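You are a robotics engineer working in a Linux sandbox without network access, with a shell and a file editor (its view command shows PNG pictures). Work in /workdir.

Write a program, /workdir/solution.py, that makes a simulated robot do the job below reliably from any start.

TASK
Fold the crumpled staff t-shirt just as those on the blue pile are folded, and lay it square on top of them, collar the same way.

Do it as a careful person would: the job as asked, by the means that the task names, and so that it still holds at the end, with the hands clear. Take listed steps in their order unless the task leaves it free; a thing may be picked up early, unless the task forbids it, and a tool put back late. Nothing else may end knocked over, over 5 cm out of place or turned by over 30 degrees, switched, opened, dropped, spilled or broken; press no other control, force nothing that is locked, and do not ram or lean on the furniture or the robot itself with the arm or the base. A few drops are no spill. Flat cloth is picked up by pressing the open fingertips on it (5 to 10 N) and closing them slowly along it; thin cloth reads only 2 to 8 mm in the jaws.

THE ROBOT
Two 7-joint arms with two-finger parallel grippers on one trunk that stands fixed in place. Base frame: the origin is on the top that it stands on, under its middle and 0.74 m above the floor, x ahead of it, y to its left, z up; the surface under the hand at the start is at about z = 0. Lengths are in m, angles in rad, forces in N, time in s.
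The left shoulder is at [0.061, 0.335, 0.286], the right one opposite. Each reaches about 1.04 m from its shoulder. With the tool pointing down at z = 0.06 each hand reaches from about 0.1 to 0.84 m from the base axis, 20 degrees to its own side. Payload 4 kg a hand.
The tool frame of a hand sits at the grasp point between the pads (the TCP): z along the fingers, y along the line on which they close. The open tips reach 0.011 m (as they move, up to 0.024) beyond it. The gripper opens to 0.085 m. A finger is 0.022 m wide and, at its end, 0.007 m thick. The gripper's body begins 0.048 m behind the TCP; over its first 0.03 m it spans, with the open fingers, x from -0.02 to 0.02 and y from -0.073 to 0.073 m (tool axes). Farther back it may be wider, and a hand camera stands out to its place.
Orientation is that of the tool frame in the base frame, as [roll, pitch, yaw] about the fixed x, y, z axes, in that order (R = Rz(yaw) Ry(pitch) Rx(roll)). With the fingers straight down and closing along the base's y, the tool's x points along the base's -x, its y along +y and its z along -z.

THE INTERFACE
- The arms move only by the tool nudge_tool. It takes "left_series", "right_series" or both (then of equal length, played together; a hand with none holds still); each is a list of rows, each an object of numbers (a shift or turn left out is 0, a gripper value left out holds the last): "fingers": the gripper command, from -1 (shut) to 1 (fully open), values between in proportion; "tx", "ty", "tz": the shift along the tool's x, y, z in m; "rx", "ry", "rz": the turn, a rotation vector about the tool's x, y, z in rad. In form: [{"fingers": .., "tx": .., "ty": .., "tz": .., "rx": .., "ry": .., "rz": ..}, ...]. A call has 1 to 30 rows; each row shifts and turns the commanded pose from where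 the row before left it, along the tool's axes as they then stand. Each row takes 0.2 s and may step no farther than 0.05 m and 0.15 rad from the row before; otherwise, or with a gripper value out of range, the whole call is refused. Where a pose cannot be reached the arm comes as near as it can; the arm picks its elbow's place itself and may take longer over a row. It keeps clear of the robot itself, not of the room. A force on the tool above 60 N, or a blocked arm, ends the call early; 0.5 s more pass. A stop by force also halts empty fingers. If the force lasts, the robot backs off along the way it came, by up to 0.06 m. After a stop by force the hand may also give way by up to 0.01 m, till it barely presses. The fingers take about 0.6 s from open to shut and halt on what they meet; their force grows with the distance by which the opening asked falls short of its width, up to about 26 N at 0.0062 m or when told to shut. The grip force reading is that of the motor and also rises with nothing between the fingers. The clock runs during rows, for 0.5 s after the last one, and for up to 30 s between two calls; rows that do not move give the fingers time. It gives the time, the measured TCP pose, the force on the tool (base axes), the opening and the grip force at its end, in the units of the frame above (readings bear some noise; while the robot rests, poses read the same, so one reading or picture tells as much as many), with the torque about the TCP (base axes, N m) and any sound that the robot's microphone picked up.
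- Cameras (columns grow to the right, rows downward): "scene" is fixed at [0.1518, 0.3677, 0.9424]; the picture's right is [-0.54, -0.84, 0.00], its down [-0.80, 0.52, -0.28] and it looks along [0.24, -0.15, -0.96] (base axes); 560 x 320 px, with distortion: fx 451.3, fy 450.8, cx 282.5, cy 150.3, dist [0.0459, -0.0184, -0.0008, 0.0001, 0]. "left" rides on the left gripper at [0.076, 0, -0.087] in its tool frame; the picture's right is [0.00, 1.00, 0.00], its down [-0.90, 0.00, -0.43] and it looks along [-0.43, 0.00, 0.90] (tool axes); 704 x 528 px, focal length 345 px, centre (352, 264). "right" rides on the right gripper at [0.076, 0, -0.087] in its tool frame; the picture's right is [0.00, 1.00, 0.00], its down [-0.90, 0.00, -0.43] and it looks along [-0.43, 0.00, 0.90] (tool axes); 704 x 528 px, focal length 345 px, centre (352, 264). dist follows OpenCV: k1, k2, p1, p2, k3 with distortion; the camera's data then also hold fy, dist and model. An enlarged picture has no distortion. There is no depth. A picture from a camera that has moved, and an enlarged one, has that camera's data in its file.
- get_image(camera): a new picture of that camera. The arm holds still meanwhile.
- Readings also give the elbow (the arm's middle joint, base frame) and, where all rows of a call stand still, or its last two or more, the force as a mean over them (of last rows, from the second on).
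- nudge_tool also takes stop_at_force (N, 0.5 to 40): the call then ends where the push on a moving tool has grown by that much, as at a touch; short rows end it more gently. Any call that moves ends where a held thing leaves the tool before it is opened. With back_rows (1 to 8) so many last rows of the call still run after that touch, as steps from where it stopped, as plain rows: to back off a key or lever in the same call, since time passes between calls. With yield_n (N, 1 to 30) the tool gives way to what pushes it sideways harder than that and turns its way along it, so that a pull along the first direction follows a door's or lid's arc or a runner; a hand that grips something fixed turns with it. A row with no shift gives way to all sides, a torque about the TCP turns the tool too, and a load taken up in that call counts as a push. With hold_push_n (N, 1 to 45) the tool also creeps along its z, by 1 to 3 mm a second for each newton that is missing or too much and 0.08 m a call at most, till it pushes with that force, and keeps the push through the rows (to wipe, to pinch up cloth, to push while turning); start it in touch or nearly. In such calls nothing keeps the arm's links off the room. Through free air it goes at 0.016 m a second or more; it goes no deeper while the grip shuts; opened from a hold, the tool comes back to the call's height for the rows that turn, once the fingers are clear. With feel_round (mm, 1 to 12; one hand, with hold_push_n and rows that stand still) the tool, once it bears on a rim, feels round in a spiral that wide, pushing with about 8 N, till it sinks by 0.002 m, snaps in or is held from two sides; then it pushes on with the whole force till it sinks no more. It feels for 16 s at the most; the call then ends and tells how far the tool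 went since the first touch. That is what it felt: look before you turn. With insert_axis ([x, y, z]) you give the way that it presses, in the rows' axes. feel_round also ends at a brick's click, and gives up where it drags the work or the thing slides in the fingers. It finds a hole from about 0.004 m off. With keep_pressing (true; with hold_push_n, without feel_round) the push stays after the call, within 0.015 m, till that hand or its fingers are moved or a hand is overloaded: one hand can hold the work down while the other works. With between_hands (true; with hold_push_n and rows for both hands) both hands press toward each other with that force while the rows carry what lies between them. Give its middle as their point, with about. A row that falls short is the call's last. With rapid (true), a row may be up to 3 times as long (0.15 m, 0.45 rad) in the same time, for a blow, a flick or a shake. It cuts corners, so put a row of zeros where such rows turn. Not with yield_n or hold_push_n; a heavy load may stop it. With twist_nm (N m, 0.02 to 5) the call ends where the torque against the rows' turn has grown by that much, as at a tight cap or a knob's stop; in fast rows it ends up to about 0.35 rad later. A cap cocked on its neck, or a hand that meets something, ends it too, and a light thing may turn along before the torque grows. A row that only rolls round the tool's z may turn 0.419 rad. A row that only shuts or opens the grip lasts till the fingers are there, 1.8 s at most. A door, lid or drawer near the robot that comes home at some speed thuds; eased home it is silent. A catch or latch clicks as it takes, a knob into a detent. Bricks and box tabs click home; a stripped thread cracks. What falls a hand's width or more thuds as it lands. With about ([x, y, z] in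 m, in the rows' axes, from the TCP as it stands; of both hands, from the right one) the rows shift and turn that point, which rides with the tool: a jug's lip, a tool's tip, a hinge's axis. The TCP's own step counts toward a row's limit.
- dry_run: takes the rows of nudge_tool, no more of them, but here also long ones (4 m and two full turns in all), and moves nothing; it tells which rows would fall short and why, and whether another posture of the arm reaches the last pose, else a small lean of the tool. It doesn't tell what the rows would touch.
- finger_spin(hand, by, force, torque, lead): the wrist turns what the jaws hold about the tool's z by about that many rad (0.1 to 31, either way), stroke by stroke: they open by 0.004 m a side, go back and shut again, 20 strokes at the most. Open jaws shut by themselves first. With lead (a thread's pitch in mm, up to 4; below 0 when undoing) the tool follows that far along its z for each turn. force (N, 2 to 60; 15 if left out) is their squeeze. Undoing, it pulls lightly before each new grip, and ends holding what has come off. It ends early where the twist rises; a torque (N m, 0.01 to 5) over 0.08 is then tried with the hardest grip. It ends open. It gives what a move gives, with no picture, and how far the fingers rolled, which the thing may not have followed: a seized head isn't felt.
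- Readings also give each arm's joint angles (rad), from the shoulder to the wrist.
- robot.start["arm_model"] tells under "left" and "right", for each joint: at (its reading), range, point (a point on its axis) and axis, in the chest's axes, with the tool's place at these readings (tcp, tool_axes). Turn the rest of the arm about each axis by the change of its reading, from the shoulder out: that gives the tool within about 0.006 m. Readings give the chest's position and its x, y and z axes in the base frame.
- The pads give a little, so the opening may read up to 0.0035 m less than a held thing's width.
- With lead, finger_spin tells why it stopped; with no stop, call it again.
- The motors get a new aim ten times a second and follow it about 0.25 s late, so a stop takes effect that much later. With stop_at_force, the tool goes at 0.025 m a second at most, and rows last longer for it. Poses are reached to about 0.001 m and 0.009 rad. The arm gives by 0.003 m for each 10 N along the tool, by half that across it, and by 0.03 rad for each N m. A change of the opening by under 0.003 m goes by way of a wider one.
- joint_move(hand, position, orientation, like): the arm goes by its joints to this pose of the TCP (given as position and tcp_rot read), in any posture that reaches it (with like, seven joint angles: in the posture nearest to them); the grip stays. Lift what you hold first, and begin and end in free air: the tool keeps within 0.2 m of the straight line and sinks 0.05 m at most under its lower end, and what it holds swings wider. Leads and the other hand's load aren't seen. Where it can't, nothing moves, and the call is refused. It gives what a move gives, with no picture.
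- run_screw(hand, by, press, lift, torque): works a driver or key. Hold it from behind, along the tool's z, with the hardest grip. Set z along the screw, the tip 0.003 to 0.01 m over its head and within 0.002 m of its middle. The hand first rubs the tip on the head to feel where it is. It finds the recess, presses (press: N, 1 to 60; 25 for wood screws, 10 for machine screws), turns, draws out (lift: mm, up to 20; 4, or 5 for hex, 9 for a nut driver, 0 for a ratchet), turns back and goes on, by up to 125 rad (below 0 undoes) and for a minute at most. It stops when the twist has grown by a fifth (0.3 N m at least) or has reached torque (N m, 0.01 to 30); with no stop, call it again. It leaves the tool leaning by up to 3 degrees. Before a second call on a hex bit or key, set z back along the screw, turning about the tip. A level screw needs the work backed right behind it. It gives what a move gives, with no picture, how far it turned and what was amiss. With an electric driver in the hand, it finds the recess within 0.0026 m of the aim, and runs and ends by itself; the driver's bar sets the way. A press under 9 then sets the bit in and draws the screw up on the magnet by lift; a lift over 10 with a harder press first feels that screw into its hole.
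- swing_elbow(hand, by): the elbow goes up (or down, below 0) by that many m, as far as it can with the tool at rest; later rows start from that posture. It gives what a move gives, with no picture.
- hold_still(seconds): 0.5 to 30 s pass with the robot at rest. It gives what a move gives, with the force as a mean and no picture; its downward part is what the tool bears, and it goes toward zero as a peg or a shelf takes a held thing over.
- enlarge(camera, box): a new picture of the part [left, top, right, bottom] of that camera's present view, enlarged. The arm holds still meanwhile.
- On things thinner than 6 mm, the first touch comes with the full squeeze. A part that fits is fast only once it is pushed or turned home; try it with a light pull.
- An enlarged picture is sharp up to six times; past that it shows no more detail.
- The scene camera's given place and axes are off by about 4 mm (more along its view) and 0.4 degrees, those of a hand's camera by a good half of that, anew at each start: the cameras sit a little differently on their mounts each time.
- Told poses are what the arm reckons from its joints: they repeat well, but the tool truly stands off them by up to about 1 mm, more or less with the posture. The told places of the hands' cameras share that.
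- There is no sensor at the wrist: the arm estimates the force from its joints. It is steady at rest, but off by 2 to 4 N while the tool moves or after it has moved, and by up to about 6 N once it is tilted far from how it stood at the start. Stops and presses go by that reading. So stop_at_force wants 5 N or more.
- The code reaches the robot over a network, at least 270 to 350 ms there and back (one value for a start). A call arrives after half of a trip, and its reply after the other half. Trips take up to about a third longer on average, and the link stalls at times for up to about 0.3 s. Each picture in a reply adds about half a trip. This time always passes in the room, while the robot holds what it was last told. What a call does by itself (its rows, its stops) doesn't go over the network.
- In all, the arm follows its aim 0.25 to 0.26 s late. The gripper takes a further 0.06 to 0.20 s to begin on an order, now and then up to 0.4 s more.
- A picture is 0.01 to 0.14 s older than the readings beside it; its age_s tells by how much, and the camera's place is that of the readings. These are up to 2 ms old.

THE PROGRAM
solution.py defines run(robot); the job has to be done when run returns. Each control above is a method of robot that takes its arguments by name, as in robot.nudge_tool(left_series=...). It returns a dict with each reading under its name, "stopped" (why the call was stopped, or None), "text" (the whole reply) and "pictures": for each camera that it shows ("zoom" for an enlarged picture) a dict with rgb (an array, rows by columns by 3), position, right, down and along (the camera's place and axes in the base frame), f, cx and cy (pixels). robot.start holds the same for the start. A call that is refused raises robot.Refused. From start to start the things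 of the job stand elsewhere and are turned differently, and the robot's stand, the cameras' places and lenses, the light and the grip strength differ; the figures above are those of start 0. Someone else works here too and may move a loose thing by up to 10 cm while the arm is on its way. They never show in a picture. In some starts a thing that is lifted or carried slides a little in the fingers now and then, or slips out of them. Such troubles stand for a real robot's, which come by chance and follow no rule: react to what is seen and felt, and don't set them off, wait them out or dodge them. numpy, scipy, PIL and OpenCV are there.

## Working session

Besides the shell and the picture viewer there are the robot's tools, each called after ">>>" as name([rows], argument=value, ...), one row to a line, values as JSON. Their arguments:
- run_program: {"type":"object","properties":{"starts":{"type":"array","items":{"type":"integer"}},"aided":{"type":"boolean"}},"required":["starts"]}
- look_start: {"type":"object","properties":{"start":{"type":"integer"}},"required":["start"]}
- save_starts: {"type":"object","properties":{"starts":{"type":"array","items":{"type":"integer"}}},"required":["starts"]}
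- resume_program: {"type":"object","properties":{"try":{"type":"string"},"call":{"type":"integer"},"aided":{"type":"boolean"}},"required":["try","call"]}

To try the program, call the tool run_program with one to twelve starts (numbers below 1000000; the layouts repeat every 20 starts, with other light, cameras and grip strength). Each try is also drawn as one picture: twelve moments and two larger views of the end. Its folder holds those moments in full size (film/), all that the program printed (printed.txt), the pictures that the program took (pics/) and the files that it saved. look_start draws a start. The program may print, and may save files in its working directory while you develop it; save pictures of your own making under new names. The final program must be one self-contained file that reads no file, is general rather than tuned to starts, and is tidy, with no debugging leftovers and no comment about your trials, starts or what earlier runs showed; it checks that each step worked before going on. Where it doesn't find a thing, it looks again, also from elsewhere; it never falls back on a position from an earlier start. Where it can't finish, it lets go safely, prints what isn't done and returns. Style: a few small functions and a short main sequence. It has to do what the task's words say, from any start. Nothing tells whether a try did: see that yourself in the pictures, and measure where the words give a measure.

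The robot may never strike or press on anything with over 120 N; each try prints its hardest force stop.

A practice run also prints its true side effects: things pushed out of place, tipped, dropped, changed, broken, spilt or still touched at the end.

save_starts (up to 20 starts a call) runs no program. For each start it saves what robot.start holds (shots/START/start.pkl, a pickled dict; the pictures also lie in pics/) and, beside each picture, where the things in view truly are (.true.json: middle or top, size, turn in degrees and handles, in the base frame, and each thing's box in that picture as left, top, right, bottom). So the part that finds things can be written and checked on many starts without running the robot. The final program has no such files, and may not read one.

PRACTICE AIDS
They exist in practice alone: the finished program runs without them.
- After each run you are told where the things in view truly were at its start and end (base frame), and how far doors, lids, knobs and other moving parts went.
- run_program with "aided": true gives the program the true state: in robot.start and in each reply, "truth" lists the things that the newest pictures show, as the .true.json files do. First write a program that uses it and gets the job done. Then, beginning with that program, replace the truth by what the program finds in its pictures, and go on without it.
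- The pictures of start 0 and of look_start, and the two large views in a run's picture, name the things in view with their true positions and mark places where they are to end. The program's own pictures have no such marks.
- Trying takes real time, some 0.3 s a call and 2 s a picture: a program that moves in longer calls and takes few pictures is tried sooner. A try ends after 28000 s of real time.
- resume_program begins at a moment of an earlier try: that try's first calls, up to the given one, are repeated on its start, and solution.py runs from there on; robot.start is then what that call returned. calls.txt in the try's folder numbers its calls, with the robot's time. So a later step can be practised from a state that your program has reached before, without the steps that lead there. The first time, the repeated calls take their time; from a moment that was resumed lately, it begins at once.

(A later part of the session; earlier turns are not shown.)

```bash
cd /workdir/dev && sed -n 330,800p final.py; cat devtail.py; cat vars.py; cat mkvars.py
```

```text
def look(arms, views, find, *args):
    """Looks from one view after another until `find` makes out what it is after."""
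    for place, pose in views:
        routes = {'left': [arms.off('left', [0, 0, 0.06 * (arms.place['left'][2] < 0.25)]), (place, pose, 1)]}
        if distance(arms.place['right'], PARK[0]) > 0.02:
            routes['right'] = [arms.off('right', [0, 0, 0.06]), PARK]
        arms.move(**routes)
        arms.seen = arms.picture()
        try:
            return find(arms.seen, *args)
        except Setback as setback:
            trouble = setback
    raise trouble


def has_moved(before, now, point, z):
    """Whether the cloth round a point lies otherwise in one picture than in another."""
    points = square(point, 0, 0.06)
    clear = [sample(p, colours(p).max(0) > 0.25, points, z) > 0.99 for p in (before, now)]
    cloth = [sample(p, cloth_mask(p), points, z)[clear[0] & clear[1]] > 0.5 for p in (before, now)]
    log('moved', len(cloth[0]), np.mean(cloth[0] != cloth[1]))
    return len(cloth[0]) > 500 and np.mean(cloth[0] != cloth[1]) > 0.35


def pinch(arms, floor=0.0, thick=0.0, wide=0, **grips):
    """Pinches up the cloth at each hand's (point, pose, way further in).

    A hand that is empty, or a left hand with less than `thick` in it, tries again further in.
    """
    hands = list(grips)
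    for further in (0, 0.005, 0.012):
        down = {hand: at_height(point + further * onward, floor + touch_height(pose) - 0.002) - 0.006 * pose[:, 2]
                for hand, (point, pose, onward) in grips.items()}
        if further:
            arms.move(**{hand: [arms.off(hand, 0, wide)] for hand in grips})
        arms.move(**{hand: [(down[hand] + [0, 0, 0.03 if further else 0.1], grips[hand][1], wide)] for hand in grips})
        if not further and has_moved(arms.seen, arms.picture(hands[0]), grips[hands[0]][0], floor + 0.01):
            raise Setback('the shirt has moved')
        arms.move(**{hand: [(down[hand], grips[hand][1], wide)] for hand in grips})
        for series in (wide, wide, wide, *[0] * (wide > 0), -1 / 3), (-2 / 3, -1):
            arms.play({hand: [arms.off(hand, 0, fingers) for fingers in series] for hand in grips}, hold_push_n=7)
        grips = {hand: grips[hand] for hand in grips if not arms.holds(hand, thick * (hand == 'left'))}
        if not grips:
            break
    arms.check_hold(hands)


def let_go(arms):
    """Lowers whatever the hands hold, opens them and lifts them clear."""
    arms.note(arms.robot.hold_still(seconds=0.5), BOTH)
    holding = [hand for hand in BOTH if arms.holds(hand)]
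    if holding:
        arms.move(**{hand: [arms.off(hand, [0, 0, min(0, 0.11 - arms.place[hand][2])])] for hand in holding})
    arms.move(**{hand: [arms.off(hand, 0, -0.4), arms.off(hand, 0, -0.4), arms.off(hand, [0, 0, max(0, 0.2 - arms.place[hand][2])])] for hand in BOTH})


# The pile

def views_over(centre):
    return [(at_height(centre + [0, -0.057], 0.39), tool(90, 12)), (at_height(centre + [0.1, -0.057], 0.39), tool(90, 12))]


def middle_of_ink(picture, points, z):
    ink = ink_map(picture, points, z)
    if ink.sum() < 50:
        raise Setback('no printed shirt is in view')
    return np.tensordot(ink, points, 2) / ink.sum()


def spot_pile(picture):
    """Roughly where the pile is: it is the blue thing that shows the most print."""
    found = outlines(picture, 0.04)
    if len(found) < 2:
        raise Setback('the pile is not in view')
    boxes = [(outline.min(0) + outline.max(0)) / 2 for outline in found]
    return max(boxes, key=lambda centre: ink_map(picture, square(centre, 0, 0.1), 0.04).sum())


def measure_pile(picture, other, centre):
    """Height, edges and print of the pile, from two pictures taken over it."""
    points = square(centre, 0, 0.14)
    low, high = (middle_of_ink(picture, points, z) - middle_of_ink(other, points, z) for z in (0.02, 0.06))
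    top = 0.02 + 0.04 * (low @ (low - high)) / ((low - high) @ (low - high))
    outline = min(outlines(picture, top), key=lambda line: distance(line.mean(0), centre))
    middle, size, heading = cv2.minAreaRect(outline.astype(np.float32))
    heading += 90 * (size[1] > size[0])
    local = (outline - middle) @ turned(heading)
    end = max(size) / 2 - 0.01
    if np.ptp(local[local[:, 0] > end, 1]) > np.ptp(local[local[:, 0] < -end, 1]):
        heading += 180
    heading = nearest_turn(heading, 0, 360)
    log('pile', top, middle, size, heading)
    if not (0.01 < top < 0.15 and area(outline) > 0.85 * size[0] * size[1]):
        raise Setback('the pile is not clearly in view')
    logo = middle_of_ink(picture, points, top)
    pattern = ink_map(picture, square(logo, heading, 0.1), top)
    return Pile(middle - way(heading) * max(size) / 2, heading, max(size), min(size), top, logo, pattern)


def find_pile_again(picture, pile):
    logo, heading, match = find_logo(picture, pile.top, pile.pattern, pile.logo, 0.24)
    log('again', logo, heading, match)
    if match < 0.8:
        raise Setback('the pile is not in view')
    return pile._replace(origin=logo + turned(heading - pile.heading) @ (pile.origin - pile.logo), heading=heading, logo=logo)


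def pile_views(pile):
    return views_over(on_pile(pile, pile.length / 2, 0))


def survey_pile(arms):
    arms.repose('right', *PARK)
    arms.repose('left', *TABLE_VIEWS[1])
    centre = look(arms, TABLE_VIEWS[1::-1], spot_pile)
    log('spot', centre)
    over, beside = views_over(centre)
    other = look(arms, [beside], dict)
    return look(arms, [over], measure_pile, other, centre)


# The steps of the job

def bring_round(arms, pile):
    """Draws the shirt by its far shoulder until the collar lies where both hands reach it."""
    arms.repose('left', *TABLE_VIEWS[1])
    outline, i, j = look(arms, TABLE_VIEWS[1:] + TABLE_VIEWS[:1], find_neck, pile)
    heading = heading_of(outline[i] - outline[j]) + 26
    point = outline[walk(outline, i, -1, 0.07, 45)] + turned(heading) @ [-0.022, -0.008]
    pose, end = upright('left', point, heading, 16), upright('left', (0.55, 0), heading - 50, 10)
    pinch(arms, left=(point, pose, -way(heading)))
    arms.move(0.035, left=[(at_height(point - 0.012, 0.08), pose), ((0.55, 0.05, 0.06), end), ((0.55, 0.03, touch_height(end) + 0.006), end)])
    arms.check_hold(['left'])
    arms.move(left=[arms.off('left', 0, -0.2)])


def turn_over(arms, pile):
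    """Lifts the shirt by its shoulders and lays it down face up; returns where the near collar tip should lie."""
    outline, i, j = look(arms, TABLE_VIEWS, find_neck, pile)
    k = walk(outline, j, 1, K['ul'], 80)
    left, left_heading = outline[k] + K['dl'] * inward(outline, k), heading_of(-inward(outline, k, 12))
    right_heading = heading_of(outline[j] - outline[i]) - 115
    right = outline[i] + turned(right_heading) @ [-K['dr2'], -K['ur']]
    pinch(arms, left=(left, upright('left', left, left_heading), -way(left_heading)),
          right=(right, upright('right', right, right_heading), -way(right_heading)))
    span = distance(left, right)

    def pair(point, heading, z, left_tilt, right_tilt, rise=0.015):
        return (at_height(point + span * way(heading + 90), z), tool(heading, left_tilt)), (at_height(point, z + rise), tool(heading, right_tilt))

    arms.carry([pair(right - [0.02, 0], 5, 0.12, 15, 15, 0.005), pair((0.52, 0.15), 15, 0.4, 25, 45)])
    arms.carry([pair((0.55, 0.25), 25, 0.69, 40, 85), pair((0.58, 0.35), 42, 0.7, 38, 90)])
    arms.carry([pair((0.58, 0.35), 45, 0.66, 32, 88), pair((0.55, 0.14), 58, 0.42, 15, 75), pair((0.575, 0.26), 58, 0.25, -5, 65, 0.01)], 0.04)
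    arms.carry([pair((0.574, 0.17), 66, 0.15, 12, 62, 0), pair((0.573, 0.09), 74, 0.045, 40, 60, 0), pair((0.572, 0.06), 74, 0.031, 45, 58, 0)], 0.04)
    tip = arms.place['left'][:2] + (K['ul'] + 0.003) * way(-44)
    back = at_height(-0.03 * way(72), 0.005)
    arms.move(**{hand: [arms.off(hand, 0, -0.1), arms.off(hand, back, -0.1), (arms.place[hand] + back + [0, 0, 0.09], pose)]
                 for hand, pose in (('left', tool(40, 10)), ('right', tool(60, 40)))})
    return tip


def find_tip(picture, pile, expected):
    """The outline of the shirt lying face up and the index of its near collar tip, or None if that is rolled in."""
    outline = shirt_outline(picture, pile)
    match = find_logo(picture, 0.012, pile.pattern, outline.mean(0), 0.25)
    log('logo', match)
    if match[2] < 0.5:
        raise Setback('the front of the shirt is not in view')
    tips = [k for k in corners(outline, 50) if distance(outline[k], expected) < 0.055]
    log('tips', expected, [(outline[k], turning(outline)[k]) for k in tips])
    return outline, min(tips, key=lambda k: distance(outline[k], expected), default=None)


def draw_taut(arms):
    """Draws the left hand away from the right until the cloth between them pulls; returns how far apart they are."""
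    for _ in range(3):
        if arms.reply['right_force'][1] - arms.reply['left_force'][1] > 5:
            break
        arms.move(left=[arms.off('left', [0, 0.01, 0])])
        log('   T', arms.reply['right_force'][1], arms.reply['left_force'][1])
    return arms.place['left'][1] - arms.place['right'][1]


def fold_sides(arms, pile, expected):
    """Hangs the shirt from its near fold line and lays it down so that both sides fold under."""
    outline, tip = look(arms, TABLE_VIEWS, find_tip, pile, expected)
    if tip is None:
        tip = distance(outline, expected).argmin()
    seam = outline[walk(outline, tip, -1, K['seam'])]
    down = heading_of(way(heading_of(seam - outline[tip]) - 68) + way(75))
    k = walk(outline, np.argmax(outline @ way(115)), -1, K['hem'])
    shoulder, hem = seam + 0.02 * way(down), outline[k] + 0.022 * inward(outline, k)
    log('s3', outline[tip], shoulder, down, hem)
    if hem[0] > 0.57 or hem[1] - shoulder[1] < 0.2:
        raise Setback('the hem is not in view')
    arms.repose('right', *PARK)
    pinch(arms, left=(hem, tool(nearest_turn(heading_of(inward(outline, k, 12)), 60)), inward(outline, k)),
          right=(shoulder, tool(nearest_turn(down, 70)), way(down)))

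    def pair(span, left, right, left_tilt, right_tilt, toward):
        return ((left[0], STRIP_Y + span, left[1]), tool(90, left_tilt, 0)), ((right[0], STRIP_Y, right[1]), tool(90, right_tilt, toward))

    arms.carry([[arms.off(hand, [0, 0, 0.06]) for hand in BOTH], pair(0.55, (0.42, 0.3), (0.42, 0.3), 15, 20, 40), pair(SIDE_LENGTH, (0.42, 0.57), (0.42, 0.57), 32, 45, 40)])
    span, x, h, wl, wr = draw_taut(arms), STRIP_X, STRIP_X + K['bias'], pile.width + K['wl'], pile.width + K['wr']
    arms.carry([pair(span, (h + 0.045, wl + 0.265), (x + 0.06, wr + 0.265), 28, 40, 40), pair(span, (h + wl - 0.02, wl), (x + wr - 0.02, wr), 35, 35, 20)], 0.035)
    arms.carry([pair(span, (h + 0.02, 0.075), (x + 0.02, 0.055), 25, 25, 0), pair(span, (h, 0.065), (x, 0.045), 25, 25, 0)], 0.035)
    arms.move(**{hand: [arms.off(hand, 0, -0.4), arms.off(hand, [-0.02, 0, 0.03], -0.4)] for hand in BOTH})


def find_fold_line(picture, pile):
    """The two ends of the line across the strip that brings its hem end under its collar end."""
    outline = shirt_outline(picture, pile, 0.012)
    x, along = outline[:, 0], outline[:, 1] - outline[:, 1].min()
    shoulder, middle, hem = (x[abs(along - at) < 0.015] for at in (0.08, pile.length + K['s'], 0.6))
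    if len(hem) == 0 or abs(np.ptp(middle) - pile.width + 0.02) > 0.05:
        raise Setback('the sides are not folded under')
    slant = np.clip((hem.min() - shoulder.min() - K['lag']) / 0.52, -0.07, 0.07) * np.ptp(middle) / 2
    y = outline[:, 1].min() + pile.length + K['s']
    log('strip', y, middle.min(), middle.max(), 'slant', slant, shoulder.min() - middle.min(), hem.min() - middle.min(), find_logo(picture, 0.015, pile.pattern, np.array([middle.mean(), y - 0.15]), 0.2))
    return np.array([middle.min() + GRIP_MARGIN, y + slant]), np.array([middle.max() - GRIP_MARGIN, y - slant])


def fold_onto_pile(arms, pile):
    """Lifts the strip at its fold line so that the hem folds under, and draws it onto the pile."""
    near, far = look(arms, TABLE_VIEWS, find_fold_line, pile)
    (x, y), span, tilt = near, distance(near, far), 20 + 400 * max(0, far[0] - 0.56)
    arms.repose('right', *PARK)
    arms.repose('left', (0.48, 0.4, 0.35), tool(0, 10))
    pinch(arms, 0.004, K['least'], K['wide'], left=(far, tool(0, tilt), way(180)), right=(near, upright('right', near, 30, 10), way(0)))

    def pair(point, heading, z):
        left = tool(heading, tilt + 3 - min(heading, 40) / 4, heading - np.interp(point[1], [0.1, 0.4], [30, 0]))
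        right = tool(max(heading, 15), np.interp(point[1], [0.28, 0.4, 0.56], [15, 22, 50]), min(75 + 0.6 * heading, 92))
        return (at_height(point + span * way(heading), z), left), (at_height(point, z), right)

    arms.carry([pair((x, y - 0.03), 0, 0.07), pair((x, y - 0.16), 0, 0.225), pair((x, y - 0.25), 0, 0.225)], 0.035)
    arms.carry([pair((x, 0.28), 0, 0.225), pair((x, 0.38), 0, 0.225), pair((x, 0.55), 0, 0.085)], 0.035)
    arms.carry([pair((x - 0.06, 0.55), 12, 0.085), pair((0.228, 0.55), 36, 0.085), pair((0.225, 0.55), K['a'], 0.085)], 0.025)
    arms.move(right=[arms.off('right', 0, -0.4), arms.off('right', [0, 0, 0.02] - 0.05 * arms.pose['right'][:, 2], -0.3),
                     ((0.35, 0.42, 0.15), tool(60, 35, 90), 1), ((0.44, 0.2, 0.3), tool(50, 20)), PARK])
    start, goal = arms.place['left'][:2], on_pile(pile, K['short'], pile.width / 2 - K['gap'])
    bow = K['bow'] * way(heading_of(goal - start) - 90)
    arms.move(0.025, left=[(at_height(start + f * (goal - start) + 4 * f * (1 - f) * bow, pile.top + K['zd']), tool(K['a'] + (90 - K['a']) * f, 15 + 31 * f * f, K['a'] + (100 - K['a']) * f))
                           for f in np.linspace(0, 1, 8)[1:]])
    arms.check_hold(['left'])
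    arms.move(left=[arms.off('left', 0, -0.5), arms.off('left', [0, 0, 0.02] - 0.05 * arms.pose['left'][:, 2], -0.3),
                    (at_height(on_pile(pile, 0.09, 0), pile.top + 0.18), tool(90, 15), 1)])


def folded_edge(picture, pile, v):
    """How far inside the pile's folded edge that of the shirt on top of it lies, at v from the middle."""
    us, z = np.arange(-0.06, 0.085, 0.001), pile.top + 0.01
    points = grid(pile.origin, pile.heading, us, v + np.arange(-0.03, 0.03, 0.001))
    depth = np.cumsum(sample(picture, cloth_mask(picture), points, z) > 0.5, 0)
    outer = us[np.argmax(depth > 0, 0)].mean()
    plain = (depth > 4) & (sample(picture, ndimage.maximum_filter(ink_image(picture), 9), points, z) < 0.1)
    step = ndimage.gaussian_filter(np.log(sample(picture, picture['rgb'][..., 1:].sum(2), points, z) + 10), (0.8, 2), order=(1, 0)) * plain
    step = np.clip(step - ndimage.median_filter(step, (15, 1)), -0.01, 0.02)
    rows, columns = np.indices(step.shape)
    lines = np.max([ndimage.map_coordinates(step, [rows + slope * (columns - columns.mean()), columns], order=1).mean(1) for slope in np.arange(-0.35, 0.15, 0.02)], 0)
    sharp = np.flatnonzero((lines > 0.0135) & (lines == ndimage.maximum_filter1d(lines, 9)))
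    log('edge', v, outer, us[sharp], lines[sharp], lines.max())
    return us[sharp[0]] if len(sharp) and outer > -0.008 else outer


def ridge(picture, pile):
    """How strongly the top of the pile is streaked from its far folded corner to its near shoulder."""
    points, z = grid(pile.origin, pile.heading, np.arange(0.04, 0.25, CELL), np.arange(-0.11, 0.11, CELL)), pile.top + 0.02
    plain = sample(picture, ndimage.maximum_filter(ink_image(picture), 9), points, z) < 0.03
    light = np.log(sample(picture, colours(picture)[2], points, z) + 0.02)
    du, dv = np.gradient(ndimage.gaussian_filter(light * plain, 1.5) / (ndimage.gaussian_filter(plain * 1.0, 1.5) + 1e-4))
    return 1e4 * np.mean((du * dv)[ndimage.minimum_filter(plain, 5)])


def measure_top(picture, pile):
    """How the shirt lies on the pile."""
    outline = min(outlines(picture, pile.top + 0.01), key=lambda line: distance(line.mean(0), pile.logo))
    u, v = ((outline - pile.origin) @ turned(pile.heading)).T
    fold = folded_edge(picture, pile, 0.05 - pile.width / 2)
    side = [v[abs(u - fold - along) < 0.01].min(initial=0) for along in np.arange(0.03, 0.3, 0.02)]
    overhang = max(-u.min(), u.max() - pile.length, -v.min() - pile.width / 2)
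    logo = find_logo(picture, pile.top + 0.02, pile.pattern, pile.logo, 0.2)
    top = Top(fold, side[0], -np.median(side[6:]) - pile.width / 2, overhang, ridge(picture, pile))
    log('top', np.array(top), 'over', -u.min(), u.max() - pile.length, -v.min() - pile.width / 2, v.max() - pile.width / 2, logo[0] - pile.logo, logo[1:])
    return top


def slide(arms, pile, pose, fingers, place, shift):
    """Presses the fingertips on the shirt on the pile at a place and slides it along, both in the pile's axes."""
    down = at_height(on_pile(pile, *place), pile.top + 0.013 + touch_height(pose))
    arms.move(left=[(down + [0, 0, 0.06], pose, fingers), (down, pose)])
    arms.move(push=K['push'], left=[arms.off('left', 0)] * 3)
    arms.move(0.004, push=K['push'], left=[arms.off('left', at_height(turned(pile.heading) @ shift, 0))])
    arms.move(left=[arms.off('left', -0.04 * pose[:, 2])])


def square_up(arms, pile):
    """Slides the shirt into line with the pile, which also draws out the ridge left by the move."""
    for pulls in range(4):
        top = look(arms, pile_views(pile), measure_top, pile)
        if pulls == 3:
            break
        if top.aside > 0.016:
            slide(arms, pile, tool(120, 32), 0.2, (top.fold + 0.21, pile.width / 2 - 0.048 - top.aside), (0, top.aside - 0.004))
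        elif top.fold < -0.018:
            slide(arms, pile, tool(90, 15), 0.2, (top.fold + 0.25, 0), (-top.fold, 0))
        elif top.fold > 0.016 or (top.ridge > 2.0 and top.fold > -0.008):
            place = (top.fold + 0.038, max(top.corner + 0.035, 0.025 - pile.width / 2))
            slide(arms, pile, tool(90, 15, 135), -0.4, place, (-np.clip(top.fold, 0.012, 0.06), 0))
        else:
            break


def persist(arms, step, *args):
    """Does a step, and after a setback lets go and does it again from a new look."""
    for _ in range(3):
        try:
            return step(arms, *args)
        except (Setback, arms.robot.Refused) as setback:
            trouble = f"{step.__name__.replace('_', ' ')}: {setback}"
            log('SETBACK', trouble)
            let_go(arms)
    raise Setback(trouble)


def run(robot):
    arms = Arms(robot)
    try:
        pile = persist(arms, survey_pile)
        persist(arms, bring_round, pile)
        tip = persist(arms, turn_over, pile)
        persist(arms, fold_sides, pile, tip)
        pile = persist(arms, look, pile_views(pile), find_pile_again, pile)
        persist(arms, fold_onto_pile, pile)
        persist(arms, square_up, pile)
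    except Setback as setback:
        print(f'Not done: the shirt does not lie neatly folded on the pile ({setback}).')


# ---- development only ----
import pickle, time, sys
T0 = time.time(); LOG = open('log.txt', 'w')
np.set_printoptions(precision=4, suppress=True, legacy='1.25')
def log(*a): print(*[round(float(x), 4) if isinstance(x, (float, np.floating)) else x for x in a], file=LOG, flush=True)
def callers():
    f, out = sys._getframe(2), []
    while f: out.append(f.f_code.co_name); f = f.f_back
    return out
_note, _picture, _run, COUNT = Arms.note, Arms.picture, run, {}
def note(s, r, hands):
    _note(s, r, hands); c = [n for n in callers() if n not in ('play', 'move', 'carry', 'persist', 'run', '<dictcomp>')][:2]
    log(f"  [{'/'.join(c)}] real {time.time() - T0:.0f} t {r['t']}", *[f"| {h[0]} {r[h + '_position']} F {r[h + '_force']} o {r[h + '_opening']} q {np.round(r[h + '_joint angles'], 1).tolist()}" for h in hands], r.get('stopped') or '')
def picture(s, hand='left'):
    c = callers(); r = s.robot.get_image(camera=hand); pic = r['pictures'][hand]
    step = next((n for n in c if n in TAGS), 'again'); tag = ('h' if 'pinch' in c else 'v') + TAGS.get(step, 'p')
    COUNT[tag] = COUNT.get(tag, -1) + 1; tag += 'abcdefghijklmnop'[COUNT[tag]] if COUNT[tag] else ''
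    pickle.dump(dict(pic=pic, truth=r.get('truth')), open(f'p_{tag}_{hand}.pkl', 'wb')); log('  pic', tag)
    for t in r.get('truth') or []:
        if 'neck' in t: log('    truth', {k: t[k] for k in ('own_corners', 'neck', 'top_z', 'lies_open')})
    return pic
TAGS = dict(survey_pile='s', bring_round='0', turn_over='1', fold_sides='2', fold_onto_pile='3', square_up='4')
Arms.note, Arms.picture = note, picture
def run(robot):
    key = min(STARTS, key=lambda k: np.linalg.norm(np.array(STARTS[k]) - np.r_[robot.start['left_position'], robot.start['right_position']]))
    V = VARS[list(STARTS).index(key) % len(VARS)]; log(V); K.update(V)
    try: _run(robot)
    except SystemExit: pass
STARTS = {54: [0.3529, 0.5259, 0.3534, 0.3697, 0.0693, 0.362], 55: [0.4142, 0.5358, 0.3427, 0.3765, 0.0007, 0.3502], 56: [0.4438, 0.4822, 0.3426, 0.3745, 0.0361, 0.3542], 57: [0.4008, 0.5382, 0.3021, 0.3759, 0.0007, 0.2518], 58: [0.4209, 0.6233, 0.2754, 0.3743, 0.0358, 0.2827], 59: [0.4562, 0.5177, 0.3494, 0.3711, 0.0642, 0.2655], 61: [0.3831, 0.4964, 0.3332, 0.3763, 0.0036, 0.3461], 62: [0.3898, 0.5377, 0.2951, 0.3751, 0.0275, 0.3448], 63: [0.3535, 0.4131, 0.3495, 0.3759, 0.0225, 0.2848], 64: [0.4617, 0.6058, 0.2584, 0.3763, 0.0152, 0.3219], 65: [0.4006, 0.503, 0.3091, 0.3738, 0.0368, 0.3237], 66: [0.457, 0.598, 0.2865, 0.372, 0.0558, 0.2316]}
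VARS = [dict(),dict(least=.0055),dict(wide=.3),dict(gap=.055),dict(push=3),dict(least=.0055,push=7),dict(wide=.3,push=3),dict(gap=.055,push=7),dict(),dict(least=.0055),dict(wide=.3),dict(gap=.055,least=.0055,push=3)]
import pickle,sys
S={}
for s in map(int,sys.argv[1].split(',')):
    st=pickle.load(open(f'/workdir/shots/{s}/start.pkl','rb')); S[s]=list(st['left_position'])+list(st['right_position'])
open('vars.py','w').write(f'STARTS = {S}\nVARS = {sys.argv[2]}\n')
```

```bash
cd /workdir/dev && cat rep.sh; cat t11.py; ls ../; ls ../runs 2>/dev/null | tail; python3 t11.py 022 2>&1 | head -80
```

```text
for d in $(ls -d ../runs/$1_start* | sort -V); do echo == $d $(head -1 $d/log.txt) T: $(grep '^   T' $d/log.txt | awk '{printf "%.1f ", $2-$3}'); grep -E '^(strip|top|SETB|tips)' $d/log.txt | sed 's/array//g' | cut -c1-200; done
import glob,re,sys
for run in sys.argv[1:]:
  for d in sorted(glob.glob(f'/workdir/runs/{run}_start*')):
    L=open(d+'/log.txt').read()
    if '\ns3 ' not in L: continue
    seg=L[L.index('\ns3 '):]; seg=seg[:seg.index('pic v3')] if 'pic v3' in seg else seg
    rows=[l for l in seg.split('\n') if '[fold_sides/<module>]' in l]
    F=lambda l,h:eval(re.findall(r'\| %s \[[^]]*\] F (\[[^]]*\])'%h,l)[0])[1]
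    T=re.findall(r'   T (\S+) (\S+)',seg)
    print(d.split('/')[-1],'R',F(rows[0],'r'),[float(a) for a,b in T],'later',[F(r,'r') for r in rows[1:]],'   L',F(rows[0],'l'),[float(b) for a,b in T],[F(r,'l') for r in rows[1:]])
dev
pics
runs
shots
solution.py
start0
022_start57
022_start58
022_start59
022_start61
022_start62
022_start63
022_start64
022_start65
022_start66
023_start63
022_start54 R 1.1 [] later []    L -0.3 [] []
022_start55 R -0.4 [-0.7, 0.1, 2.0] later [1.6, 3.3, -1.5]    L -0.7 [-1.9, -2.3, -3.0] [-4.1, -4.1, 0.2]
022_start56 R 2.2 [1.3, 2.1] later [1.8, 3.6, 0.8]    L -1.4 [-3.3, -4.1] [-4.0, -4.1, -0.9]
022_start57 R 0.7 [1.3, 2.5] later [2.4, 2.7, -0.1]    L -0.6 [-2.8, -3.9] [-1.6, -2.5, -0.1]
022_start58 R 0.0 [0.0, 0.2, 0.8] later [1.0, 3.3, -0.4]    L -0.6 [-0.4, -0.9, -1.3] [-3.1, -0.7, 0.1]
022_start59 R 1.5 [2.7] later [1.9, 4.4, -1.5]    L -0.6 [-2.5] [-3.5, -4.9, 0.6]
022_start61 R 1.7 [1.8, 2.6] later [2.7, 4.0, -0.3]    L -0.5 [-0.6, -2.8] [-1.5, -2.7, 1.1]
022_start62 R 1.2 [1.1, 1.9] later [3.1, 3.5, -0.3]    L -2.5 [-3.8, -4.9] [-4.5, -4.7, -0.5]
022_start64 R 0.4 [0.8, 1.4, 1.9] later [2.1, 1.0, -1.2]    L 1.0 [-1.7, 0.4, -2.2] [0.4, -1.4, 0.7]
022_start65 R 3.2 [3.2, 3.4, 3.6] later [3.0, 2.9, 1.1]    L 0.6 [-0.1, -1.5, -2.2] [0.1, -1.5, 1.4]
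022_start66 R -0.1 [0.5, 0.4, 1.3] later [1.6, 2.4, -0.9]    L 0.2 [-2.5, -0.9, -2.9] [1.1, -2.3, -0.3]
```

```bash
cd /workdir/dev && cat t4.py; cat sh.py; cat t6.py; cat t10.py; cat mock.py; cat mock2.py
```

```text
from viz import *
import glob,sys,re
run=sys.argv[1]; tags=sys.argv[2].split(','); rows=[]
res=float(sys.argv[4]) if len(sys.argv)>4 else 0.002
for d in sorted(glob.glob(f'/workdir/runs/{run}_start*'),key=lambda d:int(re.findall(r'start(\d+)',d)[0])):
  s=re.findall(r'start(\d+)',d)[0]
  if len(sys.argv)>3 and sys.argv[3]!='all' and s not in sys.argv[3].split(','): continue
  if not glob.glob(f'{d}/p_{tags[0].rstrip("*")}_*.pkl'): continue
  ims=[]; H=int(0.47/res)
  for t in tags:
    pile=t[1]=='4'; z,xr,yr=(.05,(-.04,0.43),(.58,.98)) if pile else (.01,(0.19,0.66),(-.05,.72))
    f=sorted(glob.glob(f'{d}/p_{t}_*.pkl'),key=lambda n:n.split('/p_')[1].split('_')[0])
    if f:
      im=ortho(load(f[-1]),z=z,xr=xr,yr=yr,res=res,grid=not pile); b=im[...,0][im[...,0]>im[...,2]*1.5]; im=np.clip(im*(170/np.median(b)),0,255).astype(np.uint8); t=f[-1].split('/p_')[1].split('_')[0]
      if pile: cv2.rectangle(im,(int((yr[1]-.943)/res),int((xr[1]-.372)/res)),(int((yr[1]-.659)/res),int((xr[1]-.012)/res)),(0,255,255),1)
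    else: im=np.zeros((H,int((yr[1]-yr[0])/res),3),np.uint8)
    im=cv2.copyMakeBorder(im,0,max(0,H-im.shape[0]),0,0,0)[:H]; cv2.putText(im,s+' '+t,(25,30),0,.5,(255,0,255),2); ims.append(im)
  rows.append(np.hstack(ims))
cv2.imwrite('o.png',sheet(rows,int(sys.argv[5]) if len(sys.argv)>5 else 1,1))
"""sh.py RUN TAG[,TAG] [starts] : ortho views of saved pictures"""
from viz import *
import glob, os, re
run, tags = sys.argv[1], sys.argv[2].split(',')
dirs = sorted(glob.glob(f'/workdir/runs/{run}_*'), key=lambda d: int(re.findall(r'start(\d+)', d)[0]))
if len(sys.argv) > 3 and sys.argv[3] != 'all': dirs = [d for d in dirs if re.findall(r'start(\d+)', d)[0] in sys.argv[3].split(',')]
res = float(os.environ.get('RES', 0.002)); cols = int(os.environ.get('COLS', 4)); ims = []
for d in dirs:
    for t in tags:
        f = glob.glob(f'{d}/p_{t}_*.pkl')
        if not f: continue
        p = load(f[0])
        im = p['rgb'][..., ::-1].copy() if os.environ.get('RAW') else ortho(p, z=float(os.environ.get('Z', 0.005)), xr=eval(os.environ.get('XR', '(0.08,0.68)')), yr=eval(os.environ.get('YR', '(-0.1,0.8)')), res=res)
        cv2.putText(im, d.split('start')[-1] + ' ' + t, (30, 32), 0, .6, (255, 0, 255), 2); ims.append(im)
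cv2.imwrite('o.png', sheet(ims, cols, float(os.environ.get('SC', 1))))
from ld import *
for run in ('016','018','020'):
  for name,p,d in pics(run,'v3'):
    pl=Pile(np.array([0.014,0.801]),0,0.353,0.284,0.031,np.array([0.17,0.8]),None)
    try: o=shirt_outline(p,pl,0.012)
    except Exception as e: print(name,e); continue
    y0=o[:,1].min(); r=[]
    for dy in (0.08,0.2,0.36,0.5,0.6):
        a=o[abs(o[:,1]-y0-dy)<0.01,0]; r.append((a.min(),a.max()))
    r=np.array(r); L=open(d+'/log.txt').read()
    top=re.findall(r'^top (.*)',L,re.M); st=re.findall(r'^strip .*\), (-?[\d.]+), ',L,re.M)
    c=r.mean(1)
    print(name,'w',np.round((r[:,1]-r[:,0])*1000).astype(int),'c',np.round((c-c[2])*1000).astype(int),'near',np.round((r[:,0]-r[2,0])*1000).astype(int),'len %.3f'%(np.percentile(o[o[:,0]>0.45,1],97)-y0),st[:1],top[0].replace('array','')[:110] if top else '')
import glob,re,sys
for run in sys.argv[1:]:
  for d in sorted(glob.glob(f'/workdir/runs/{run}_start*')):
    L=open(d+'/log.txt').read()
    if '\ns3 ' not in L: continue
    seg=L[L.index('\ns3 '):]; seg=seg[:seg.index('pic v3')] if 'pic v3' in seg else seg
    g=lambda h:[round(float(x)*1e3,1) for x in re.findall(r'\| %s \[[^]]*\] F \[[^]]*\] o ([\d.]+)'%h,seg) if float(x)<0.015]
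    T=[round(float(a)-float(b),1) for a,b in re.findall(r'   T (\S+) (\S+)',seg)]
    s4=''
    if '\nstrip' in L:
        s=L[L.index('\nstrip'):]; s=s[:s.index('pic v4')] if 'pic v4' in s else s
        s4=[round(float(x)*1e3,1) for x in re.findall(r'\| l \[[^]]*\] F \[[^]]*\] o ([\d.]+)',s) if float(x)<0.015][:4]
    print(d.split('/')[-1],seg.split('\n')[1][3:62],'L',g('l')[:2],'R',g('r')[:2],'T',T,'S4',s4)
"""Kinematic stand-in for the robot: checks rows, reach and clearances."""
import sys, pickle, numpy as np, os, copy
sys.path.insert(0, '/workdir/dev')
from scipy.spatial.transform import Rotation as Rot
import kin
def seg(a, b, n=8): return a + np.linspace(0, 1, n)[:, None] * (b - a)
def spheres(h, q):
    P, R, pts, _ = kin.fk(h, q)
    out = [(seg(pts[0] * [1, 1, 0], pts[1], 6), .05, 'base'), (seg(pts[1], pts[3]), .052, 'upper'), (seg(pts[3], pts[5]), .045, 'fore'),
           (seg(pts[5], P - R[:, 2] * .09), .042, 'wrist'), ((P + R @ [.076, 0, -.087])[None], .025, 'cam'), ((P + R @ [.06, 0, -.16])[None], .035, 'vis'),
           ((P + R @ [-.045, 0, -.11])[None], .022, 'plug'), (seg(P - R[:, 2] * .06, P - R[:, 2] * .03, 2), .02, 'finger')]
    return out
BOXES = dict(mast=((-.08, -.04, 0), (.05, .04, .35)), pole=((-.02, -.02, 0), (.02, .02, 1.5)), bottle=((.19, -.095, 0), (.24, -.045, .12)), rack=((.18, -.3, 0), (.25, -.14, .12)),
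             envelopes=((-.02, -.17, 0), (.12, -.06, .25)), shelf=((-1, .7, .42), (-.03, .95, .46)), pile=((0.01, .655, 0), (.38, .945, .04)), tray=((.275, -.36, 0), (.455, -.005, .025)))
UP = float(os.environ.get("UP", 0.07))
SRC = os.environ.get('SRC', '013_start2')
class Refused(Exception): pass
class Mock:
    Refused = Refused; fake = True
    def __init__(s, start=0):
        s.start = pickle.load(open(f'/workdir/shots/{start}/start.pkl', 'rb'))
        s.q = {h: np.array(s.start[h + '_joint angles']) for h in ('left', 'right')}
        s.g = dict(left=1., right=1.); s.t = 0; s.calls = 0; s.verbose = False
    def reply(s, text=''):
        r = dict(stopped=None, text=text, t=round(s.t, 1), pictures={})
        for h in s.q:
            P, R, pts, _ = kin.fk(h, s.q[h])
            r[h + '_position'] = P.round(4).tolist(); r[h + '_tcp_rot'] = Rot.from_matrix(R).as_euler('xyz').round(4).tolist()
            r[h + '_force'] = [0, 0, 0]; r[h + '_opening'] = max(0.004, (s.g[h] + 1) * 0.0425); r[h + '_grip_force'] = 0
            r[h + '_joint angles'] = s.q[h].round(2).tolist(); r[h + '_elbow'] = pts[3].round(3).tolist()
        return r
    def check(s, warn):
        S = {h: spheres(h, s.q[h]) for h in s.q}
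        for h in S:
            for p, r, name in S[h]:
                for k, d in (('wallx', .645 - p[:, 0].max() - r), ('wally', .945 - p[:, 1].max() - r), ('table', p[:, 2].min() - r if name not in ('base', 'finger') else 1)):
                    if d < 0.01: warn[f'{h} {name} {k}'] = min(warn.get(f'{h} {name} {k}', 1), round(d, 3))
        for h in S:
            for p, r, name in S[h]:
                for k, (lo, hi) in BOXES.items():
                    d = np.linalg.norm(np.maximum(0, np.maximum(np.array(lo) - p, p - np.array(hi))), axis=1).min() - r
                    if d < 0.01 and name != 'base': warn[f'{h} {name} {k}'] = min(warn.get(f'{h} {name} {k}', 1), round(d, 3))
            own = {n: (p, r) for p, r, n in S[h]}
            for a in ('wrist', 'cam', 'vis', 'finger'):
                for b in ('base', 'upper'):
                    d = np.linalg.norm(own[a][0][:, None] - own[b][0][None], axis=2).min() - own[a][1] - own[b][1]
                    if d < 0.02: warn[f'{h} {a}-{b}'] = min(warn.get(f'{h} {a}-{b}', 1), round(d, 3))
            lim = np.array(kin.M[h]['range'])[:, 1]
            for j in range(7):
                if abs(s.q[h][j]) > lim[j] - 0.06: warn[f'{h} j{j + 1}'] = round(s.q[h][j], 2)
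            if s.q[h][3] < 0.3: warn[f'{h} straight'] = round(s.q[h][3], 2)
        for p, r, n in S['left']:
            for p2, r2, n2 in S['right']:
                d = np.linalg.norm(p[:, None] - p2[None], axis=2).min() - r - r2
                if d < 0.02: warn[f'L{n}-R{n2}'] = min(warn.get(f'L{n}-R{n2}', 1), round(d, 3))
    def solve(s, h, p, R):
        q = s.q[h].copy(); lim = np.array(kin.M[h]['range'])
        m = 0.3; push = np.clip(lim[:, 0] + m - q, 0, None) - np.clip(q - lim[:, 1] + m, 0, None)
        P, Q, pts, axs = kin.fk(h, q); J = np.vstack([np.cross(axs, P - pts).T, axs.T]); n = np.linalg.svd(J)[2][-1]
        up = np.r_[np.cross(axs[:3], pts[3] - pts[:3])[:, 2], np.zeros(4)]
        q = q + n * np.clip(n @ (0.3 * push + UP * up), -.1, .1)
        return kin.ik(h, p, R, q)
    def nudge_tool(s, left_series=None, right_series=None, rapid=False, **kw):
        ser = {h: v for h, v in (('left', left_series), ('right', right_series)) if v}
        n = len(next(iter(ser.values()))); assert all(len(v) == n for v in ser.values()) and 1 <= n <= 30, n
        pose = {h: kin.fk(h, s.q[h])[:2] for h in ser}; warn = {}; s.calls += 1
        for i in range(n):
            for h in ser:
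                row = ser[h][i]; p, R = pose[h]
                t = np.array([row.get(k, 0) for k in ('tx', 'ty', 'tz')]); w = np.array([row.get(k, 0) for k in ('rx', 'ry', 'rz')])
                k = 3 if rapid else 1
                if np.linalg.norm(t) > .05 * k or (np.linalg.norm(w) > .15 * k and not (np.linalg.norm(w[:2]) < 1e-6 and abs(w[2]) < .419)): raise Refused(f'row too long {h} {i} {t} {w}')
                if 'fingers' in row: assert -1 <= row['fingers'] <= 1; s.g[h] = row['fingers']
                pose[h] = p, R = p + R @ t, R @ Rot.from_rotvec(w).as_matrix()
                s.q[h], e = s.solve(h, p, R)
                if e > .003: warn[f'{h} SHORT'] = max(warn.get(f'{h} SHORT', 0), round(e, 3))
            s.check(warn)
        s.t += n * .2 + .85
        if warn: print('   WARN call', s.calls, {k: float(v) for k, v in warn.items()})
        return s.reply()
    def joint_move(s, hand, position, orientation, like=None):
        R = Rot.from_euler('xyz', orientation).as_matrix(); best = None; ref = np.array(like if like is not None else s.q[hand])
        for k in range(20):
            q, e = kin.ik(hand, np.array(position), R, ref + (k > 0) * np.random.randn(7) * .7)
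            if e < .002 and (best is None or np.abs(q - ref).sum() < np.abs(best - ref).sum()): best = q
        if best is None: raise Refused('joint_move')
        s.q[hand] = best; s.t += 3; s.calls += 1
        return s.reply()
    def hold_still(s, seconds): s.t += seconds; s.calls += 1; return s.reply()
    def swing_elbow(s, hand, by):
        s.calls += 1; s.t += 2; p, R, pts, _ = kin.fk(hand, s.q[hand]); z0 = pts[3, 2]
        for _ in range(60):
            P, Q, pts, axs = kin.fk(hand, s.q[hand]); n = np.linalg.svd(np.vstack([np.cross(axs, P - pts).T, axs.T]))[2][-1]
            slope = n @ np.r_[np.cross(axs[:3], pts[3] - pts[:3])[:, 2], np.zeros(4)]
            if abs(slope) < 0.003 or abs(pts[3, 2] - z0) > abs(by): break
            s.q[hand], _ = kin.ik(hand, p, R, s.q[hand] + n * 0.05 * np.sign(slope * by))
        return s.reply()
    def get_image(s, camera):
        import glob, cv2
        from viz import load, project
        f, names = sys._getframe(), []
        while f: names.append(f.f_code.co_name); f = f.f_back
        get = lambda tag: load(glob.glob(f'/workdir/runs/{SRC}/p_{tag}_*.pkl')[0])
        P, R = kin.fk(camera, s.q[camera])[:2]
        if 'survey_pile' in names and P[1] < 0.6 or 'bring_round' in names: pic = get('v0')
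        elif 'turn_over' in names: pic = get('v1')
        elif 'fold_sides' in names: pic = get('v2')
        elif 'fold_onto_pile' in names: pic = get('v3')
        elif 'square_up' in names: s.n4 = getattr(s, 'n4', 0) + 1; pic = get('v4' if s.n4 < 3 else 'v5')
        else:
            pic = get('pile'); new = dict(pic, position=pic['position'] + [P[0] - .19, 0, 0]); Q = np.array([[0, .6, .039], [.4, .6, .039], [.4, 1, .039], [0, 1, .039]])
            new['rgb'] = cv2.warpPerspective(pic['rgb'], cv2.getPerspectiveTransform(*[project(p, Q).astype(np.float32) for p in (pic, new)]), (704, 528)); pic = new
        r = s.reply(); r['pictures'] = {camera: pic}; s.t += .5; s.calls += 1; return r
if __name__ == '__main__':
    os.makedirs('/tmp/mock', exist_ok=True); os.chdir('/tmp/mock')
    import warnings; warnings.simplefilter('ignore')
    src = open('/workdir/solution.py').read()
    for st in sys.argv[1:]:
        print('=== start', st); ns = {}; exec(src, ns); m = Mock(int(st)); ns['run'](m); print('sim time', round(m.t))
from mock import *
os.chdir('/tmp/mock'); import warnings; warnings.simplefilter('ignore')
src=open('/workdir/solution.py').read()
for top in [(0.01,-0.16,0.03,0.03,3),(0.01,-0.2,0.08,0.03,3),(-0.05,-0.14,0,0.03,3),(0.07,-0.14,0,0.03,3)]:
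    print(top); ns={}; exec(src,ns); ns['measure_top']=lambda *a:ns['Top'](*top); ns['has_moved']=lambda *a:False; m=Mock(42); ns['run'](m)
```

```bash
cd /workdir/dev && sh rep.sh 022 | cut -c1-220; grep -l 'tips.*\[\]' ../runs/0{16,18,20,22}_*/log.txt; XR='(0.25,0.66)' YR='(-0.12,0.75)' RES=0.0016 COLS=3 python3 sh.py 022 v2
```

```text
== ../runs/022_start54 {} T:
tips [0.3846 0.0512] []
SETBACK fold sides: stopped in row 16 (left hand): the held thing left the tool; the commanded pose is now the measured one
SETBACK fold sides: the front of the shirt is not in view
SETBACK fold sides: the front of the shirt is not in view
== ../runs/022_start55 {'least': 0.0055} T: 1.2 2.4 5.0
tips [0.3873 0.0501] [(([0.383 , 0.0557]), 60.00581748503722)]
strip 0.3598 0.3085 0.5793 slant -0.0001 -0.0096 0.0051 (([0.4324, 0.2278]), -93.0, 0.97115207)
top [ 0.018  -0.1413  0.0066  0.0107  3.5803] over 0.0088 0.0107 0.0088 0.0107 [ 0.002 -0.002] (1.5, 0.95754284)
top [ 0.0064 -0.1406  0.0092  0.0127  1.351 ] over 0.0087 0.0068 0.0127 0.0111 [-0.002 -0.002] (-2.0, 0.9675702)
== ../runs/022_start56 {'wide': 0.3} T: 4.6 6.2
tips [0.3837 0.0513] [(([0.3787, 0.0466]), 70.82981582530425)]
strip 0.3328 0.3166 0.5832 slant -0.007 -0.0002 -0.0127 (([0.4326, 0.1968]), -90.0, 0.9545647)
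top [ 0.003  -0.137   0.0115  0.0169  5.2479] over 0.0025 0.0076 0.0169 0.0166 [-0.004 -0.016] (0.0, 0.9435571)
top [-0.0013 -0.1352  0.0125  0.0181  2.5819] over 0.0033 0.0068 0.0181 0.0157 [-0.006 -0.018] (-3.5, 0.9605341)
top [-0.0061 -0.1333  0.0157  0.0191  1.8413] over 0.0068 0.0058 0.0191 0.0156 [-0.01  -0.018] (-6.0, 0.9658126)
== ../runs/022_start57 {'gap': 0.055} T: 4.1 6.4
tips [0.39   0.0507] []
strip 0.3525 0.3131 0.5839 slant -0.0026 -0.0044 0.0006 (([0.4373, 0.2125]), -93.0, 0.9650592)
top [ 0.0002 -0.1643  0.0296  0.0334  4.6042] over 0.0121 0.0051 0.0334 -0.0039 [ 0.    -0.034] (3.5, 0.92316306)
top [ 0.0007 -0.164   0.0261  0.0277  1.1031] over 0.0119 0.0036 0.0277 -0.0032 [ 0.004 -0.022] (0.0, 0.96791273)
top [ 0.001  -0.1636  0.0213  0.0259  0.984 ] over 0.0122 0.0029 0.0259 -0.0033 [ 0.004 -0.01 ] (0.0, 0.954955)
top [ 0.0035 -0.1604  0.0208  0.0266  0.5291] over 0.0122 0.003 0.0266 -0.0037 [ 0.006 -0.002] (0.0, 0.9420735)
== ../runs/022_start58 {'push': 3} T: 0.4 1.1 2.1
tips [0.3834 0.0517] [(([0.3723, 0.0454]), 63.56454668883026)]
strip 0.3492 0.3159 0.5816 slant -0.0016 -0.009 -0.0002 (([0.4348, 0.2132]), -90.0, 0.96642464)
top [ 0.006  -0.132  -0.0002  0.0131  2.676 ] over 0.0051 0.0131 0.0083 0.0152 [ 0.002 -0.008] (0.0, 0.9575711)
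top [ 0.0047 -0.1329  0.0016  0.0128  0.5305] over 0.0058 0.0128 0.0104 0.0144 [-0.002 -0.008] (-2.5, 0.9657709)
== ../runs/022_start59 {'least': 0.0055, 'push': 7} T: 5.2
tips [0.3876 0.0513] [(([0.3964, 0.055 ]), 71.09903859156752)]
strip 0.3426 0.3137 0.6003 slant -0.0076 0.0047 -0.0077 (([0.4389, 0.1986]), -90.0, 0.9648458)
top [ 0.0032 -0.1584  0.0109  0.0157  4.3724] over 0.0156 0.0157 0.0154 0.0149 [ 0.01  -0.012] (9.5, 0.92353374)
top [-0.0015 -0.1562  0.0118  0.0164  2.9852] over 0.0164 0.0112 0.0134 0.0144 [ 0.006 -0.014] (5.0, 0.9532718)
top [-0.0038 -0.1574  0.012   0.0169  0.7987] over 0.0169 0.0089 0.014 0.0142 [ 0.004 -0.016] (3.5, 0.9685502)
== ../runs/022_start61 {'wide': 0.3, 'push': 3} T: 2.4 5.4
tips [0.3834 0.0526] [(([0.3948, 0.0529]), 66.2765976468678)]
strip 0.3668 0.3199 0.5695 slant -0.0015 -0.0136 -0.005 (([0.4307, 0.2328]), -92.0, 0.9655282)
top [ 0.0041 -0.1298 -0.0018  0.0089  7.5359] over 0.0068 0.0017 0.0089 0.0119 [-0.006 -0.006] (3.5, 0.9486721)
top [ 0.0036 -0.1304 -0.0009  0.0096  4.3186] over 0.0072 0.0011 0.0096 0.0116 [-0.008 -0.006] (0.0, 0.9638723)
top [ 0.0029 -0.1299 -0.003   0.0159  2.576 ] over 0.0071 0.0002 0.0159 0.0121 [-0.01  -0.008] (0.0, 0.9690803)
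top [ 0.0018 -0.1305 -0.0017  0.0178  1.5311] over 0.0078 -0.0003 0.0178 0.0118 [-0.012 -0.008] (-2.0, 0.9670853)
== ../runs/022_start62 {'gap': 0.055, 'push': 7} T: 4.9 6.8
tips [0.3855 0.0489] [(([0.376 , 0.0543]), 66.56924048783743)]
strip 0.3363 0.3209 0.5911 slant 0.0032 -0.0157 0.0118 (([0.4283, 0.2143]), -97.0, 0.97055364)
top [ 0.016  -0.1685  0.0251  0.0293  6.0427] over 0.0059 0.0293 0.0271 0.0019 [-0.004 -0.05 ] (7.5, 0.92551666)
top [-0.0057 -0.1651  0.0227  0.0266  2.6918] over 0.0122 0.0161 0.0266 0.004 [-0.016 -0.04 ] (-3.5, 0.963629)
top [-0.017  -0.1556  0.0218  0.0249  3.1969] over 0.0194 0.0014 0.0249 0.0142 [-0.026 -0.026] (-7.0, 0.9583634)
top [-0.0275 -0.1428  0.0182  0.039   2.3621] over 0.039 -0.0046 0.0205 0.0157 [-0.038 -0.012] (-10.5, 0.95088834)
== ../runs/022_start63 {} T:
SETBACK turn over: stopped in row 9 (left hand): the force on the tool passed its limit at 60 N (the readings are from after the stop); the commanded pose is now the measured one
SETBACK turn over: the left hand holds no cloth
SETBACK turn over: the left hand holds no cloth
== ../runs/022_start64 {'least': 0.0055} T: 2.5 1.0 4.1
tips [0.3821 0.0517] [(([0.3811, 0.0544]), 73.23427039012931)]
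strip 0.3531 0.3174 0.5806 slant 0.0009 -0.014 0.0044 (([0.443 , 0.2231]), -93.5, 0.9755327)
top [-0.0107 -0.1399  0.0219  0.0285  2.1638] over 0.012 0.0062 0.0285 0.0118 [-0.014 -0.01 ] (-5.0, 0.9493359)
top [-0.0105 -0.1387  0.0192  0.0234  0.7776] over 0.0118 0.0023 0.0234 0.0119 [-0.012 -0.004] (-5.5, 0.9618073)
top [-0.011  -0.1389  0.0191  0.0231  0.5476] over 0.0122 0.0014 0.0231 0.0119 [-0.012  0.002] (-7.0, 0.95515317)
top [-0.0091 -0.1381  0.0171  0.0193  0.6201] over 0.0099 0.0004 0.0193 0.0125 [-0.01   0.008] (-7.0, 0.94651014)
== ../runs/022_start65 {'wide': 0.3} T: 3.3 4.9 5.8
tips [0.3831 0.0532] [(([0.4033, 0.0426]), 73.27391197746267)]
strip 0.3378 0.3172 0.5779 slant -0.001 -0.0161 -0.0049 (([0.4451, 0.2018]), -93.5, 0.9640886)
top [ 0.0063 -0.1345 -0.0085  0.015   6.2266] over 0.015 0.0105 -0.0069 0.0192 [0.008 0.024] (4.5, 0.9434118)
top [ 0.0054 -0.1341 -0.008   0.0156  1.8416] over 0.0156 0.0101 -0.0058 0.0194 [0.006 0.022] (2.5, 0.9612894)
== ../runs/022_start66 {'gap': 0.055, 'least': 0.0055, 'push': 3} T: 3.0 1.3 4.2
tips [0.3857 0.0519] [(([0.3912, 0.0521]), 69.36620384589453)]
strip 0.3408 0.3221 0.6018 slant -0.0043 -0.0013 -0.0023 (([0.4415, 0.2048]), -90.0, 0.97565156)
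top [ 0.022  -0.1667  0.0224  0.0304  4.3147] over 0.0028 0.0304 0.0255 -0.001 [ 0.014 -0.048] (7.5, 0.95234966)
top [ 0.016  -0.1726  0.0271  0.0328  0.7482] over 0.0055 0.0292 0.0328 -0.0009 [ 0.018 -0.048] (3.5, 0.95595145)
top [ 0.016  -0.1804  0.0243  0.0373  1.0121] over 0.0072 0.0278 0.0373 -0.001 [ 0.022 -0.042] (3.5, 0.95942044)
top [ 0.012  -0.1792  0.0257  0.0361  0.6278] over 0.009 0.0273 0.0361 -0.0012 [ 0.022 -0.04 ] (3.5, 0.957943)
../runs/016_start21/log.txt
../runs/016_start23/log.txt
../runs/016_start27/log.txt
../runs/016_start28/log.txt
../runs/016_start29/log.txt
../runs/016_start30/log.txt
../runs/018_start33/log.txt
../runs/018_start38/log.txt
../runs/018_start52/log.txt
../runs/020_start51/log.txt
../runs/022_start54/log.txt
../runs/022_start57/log.txt
```

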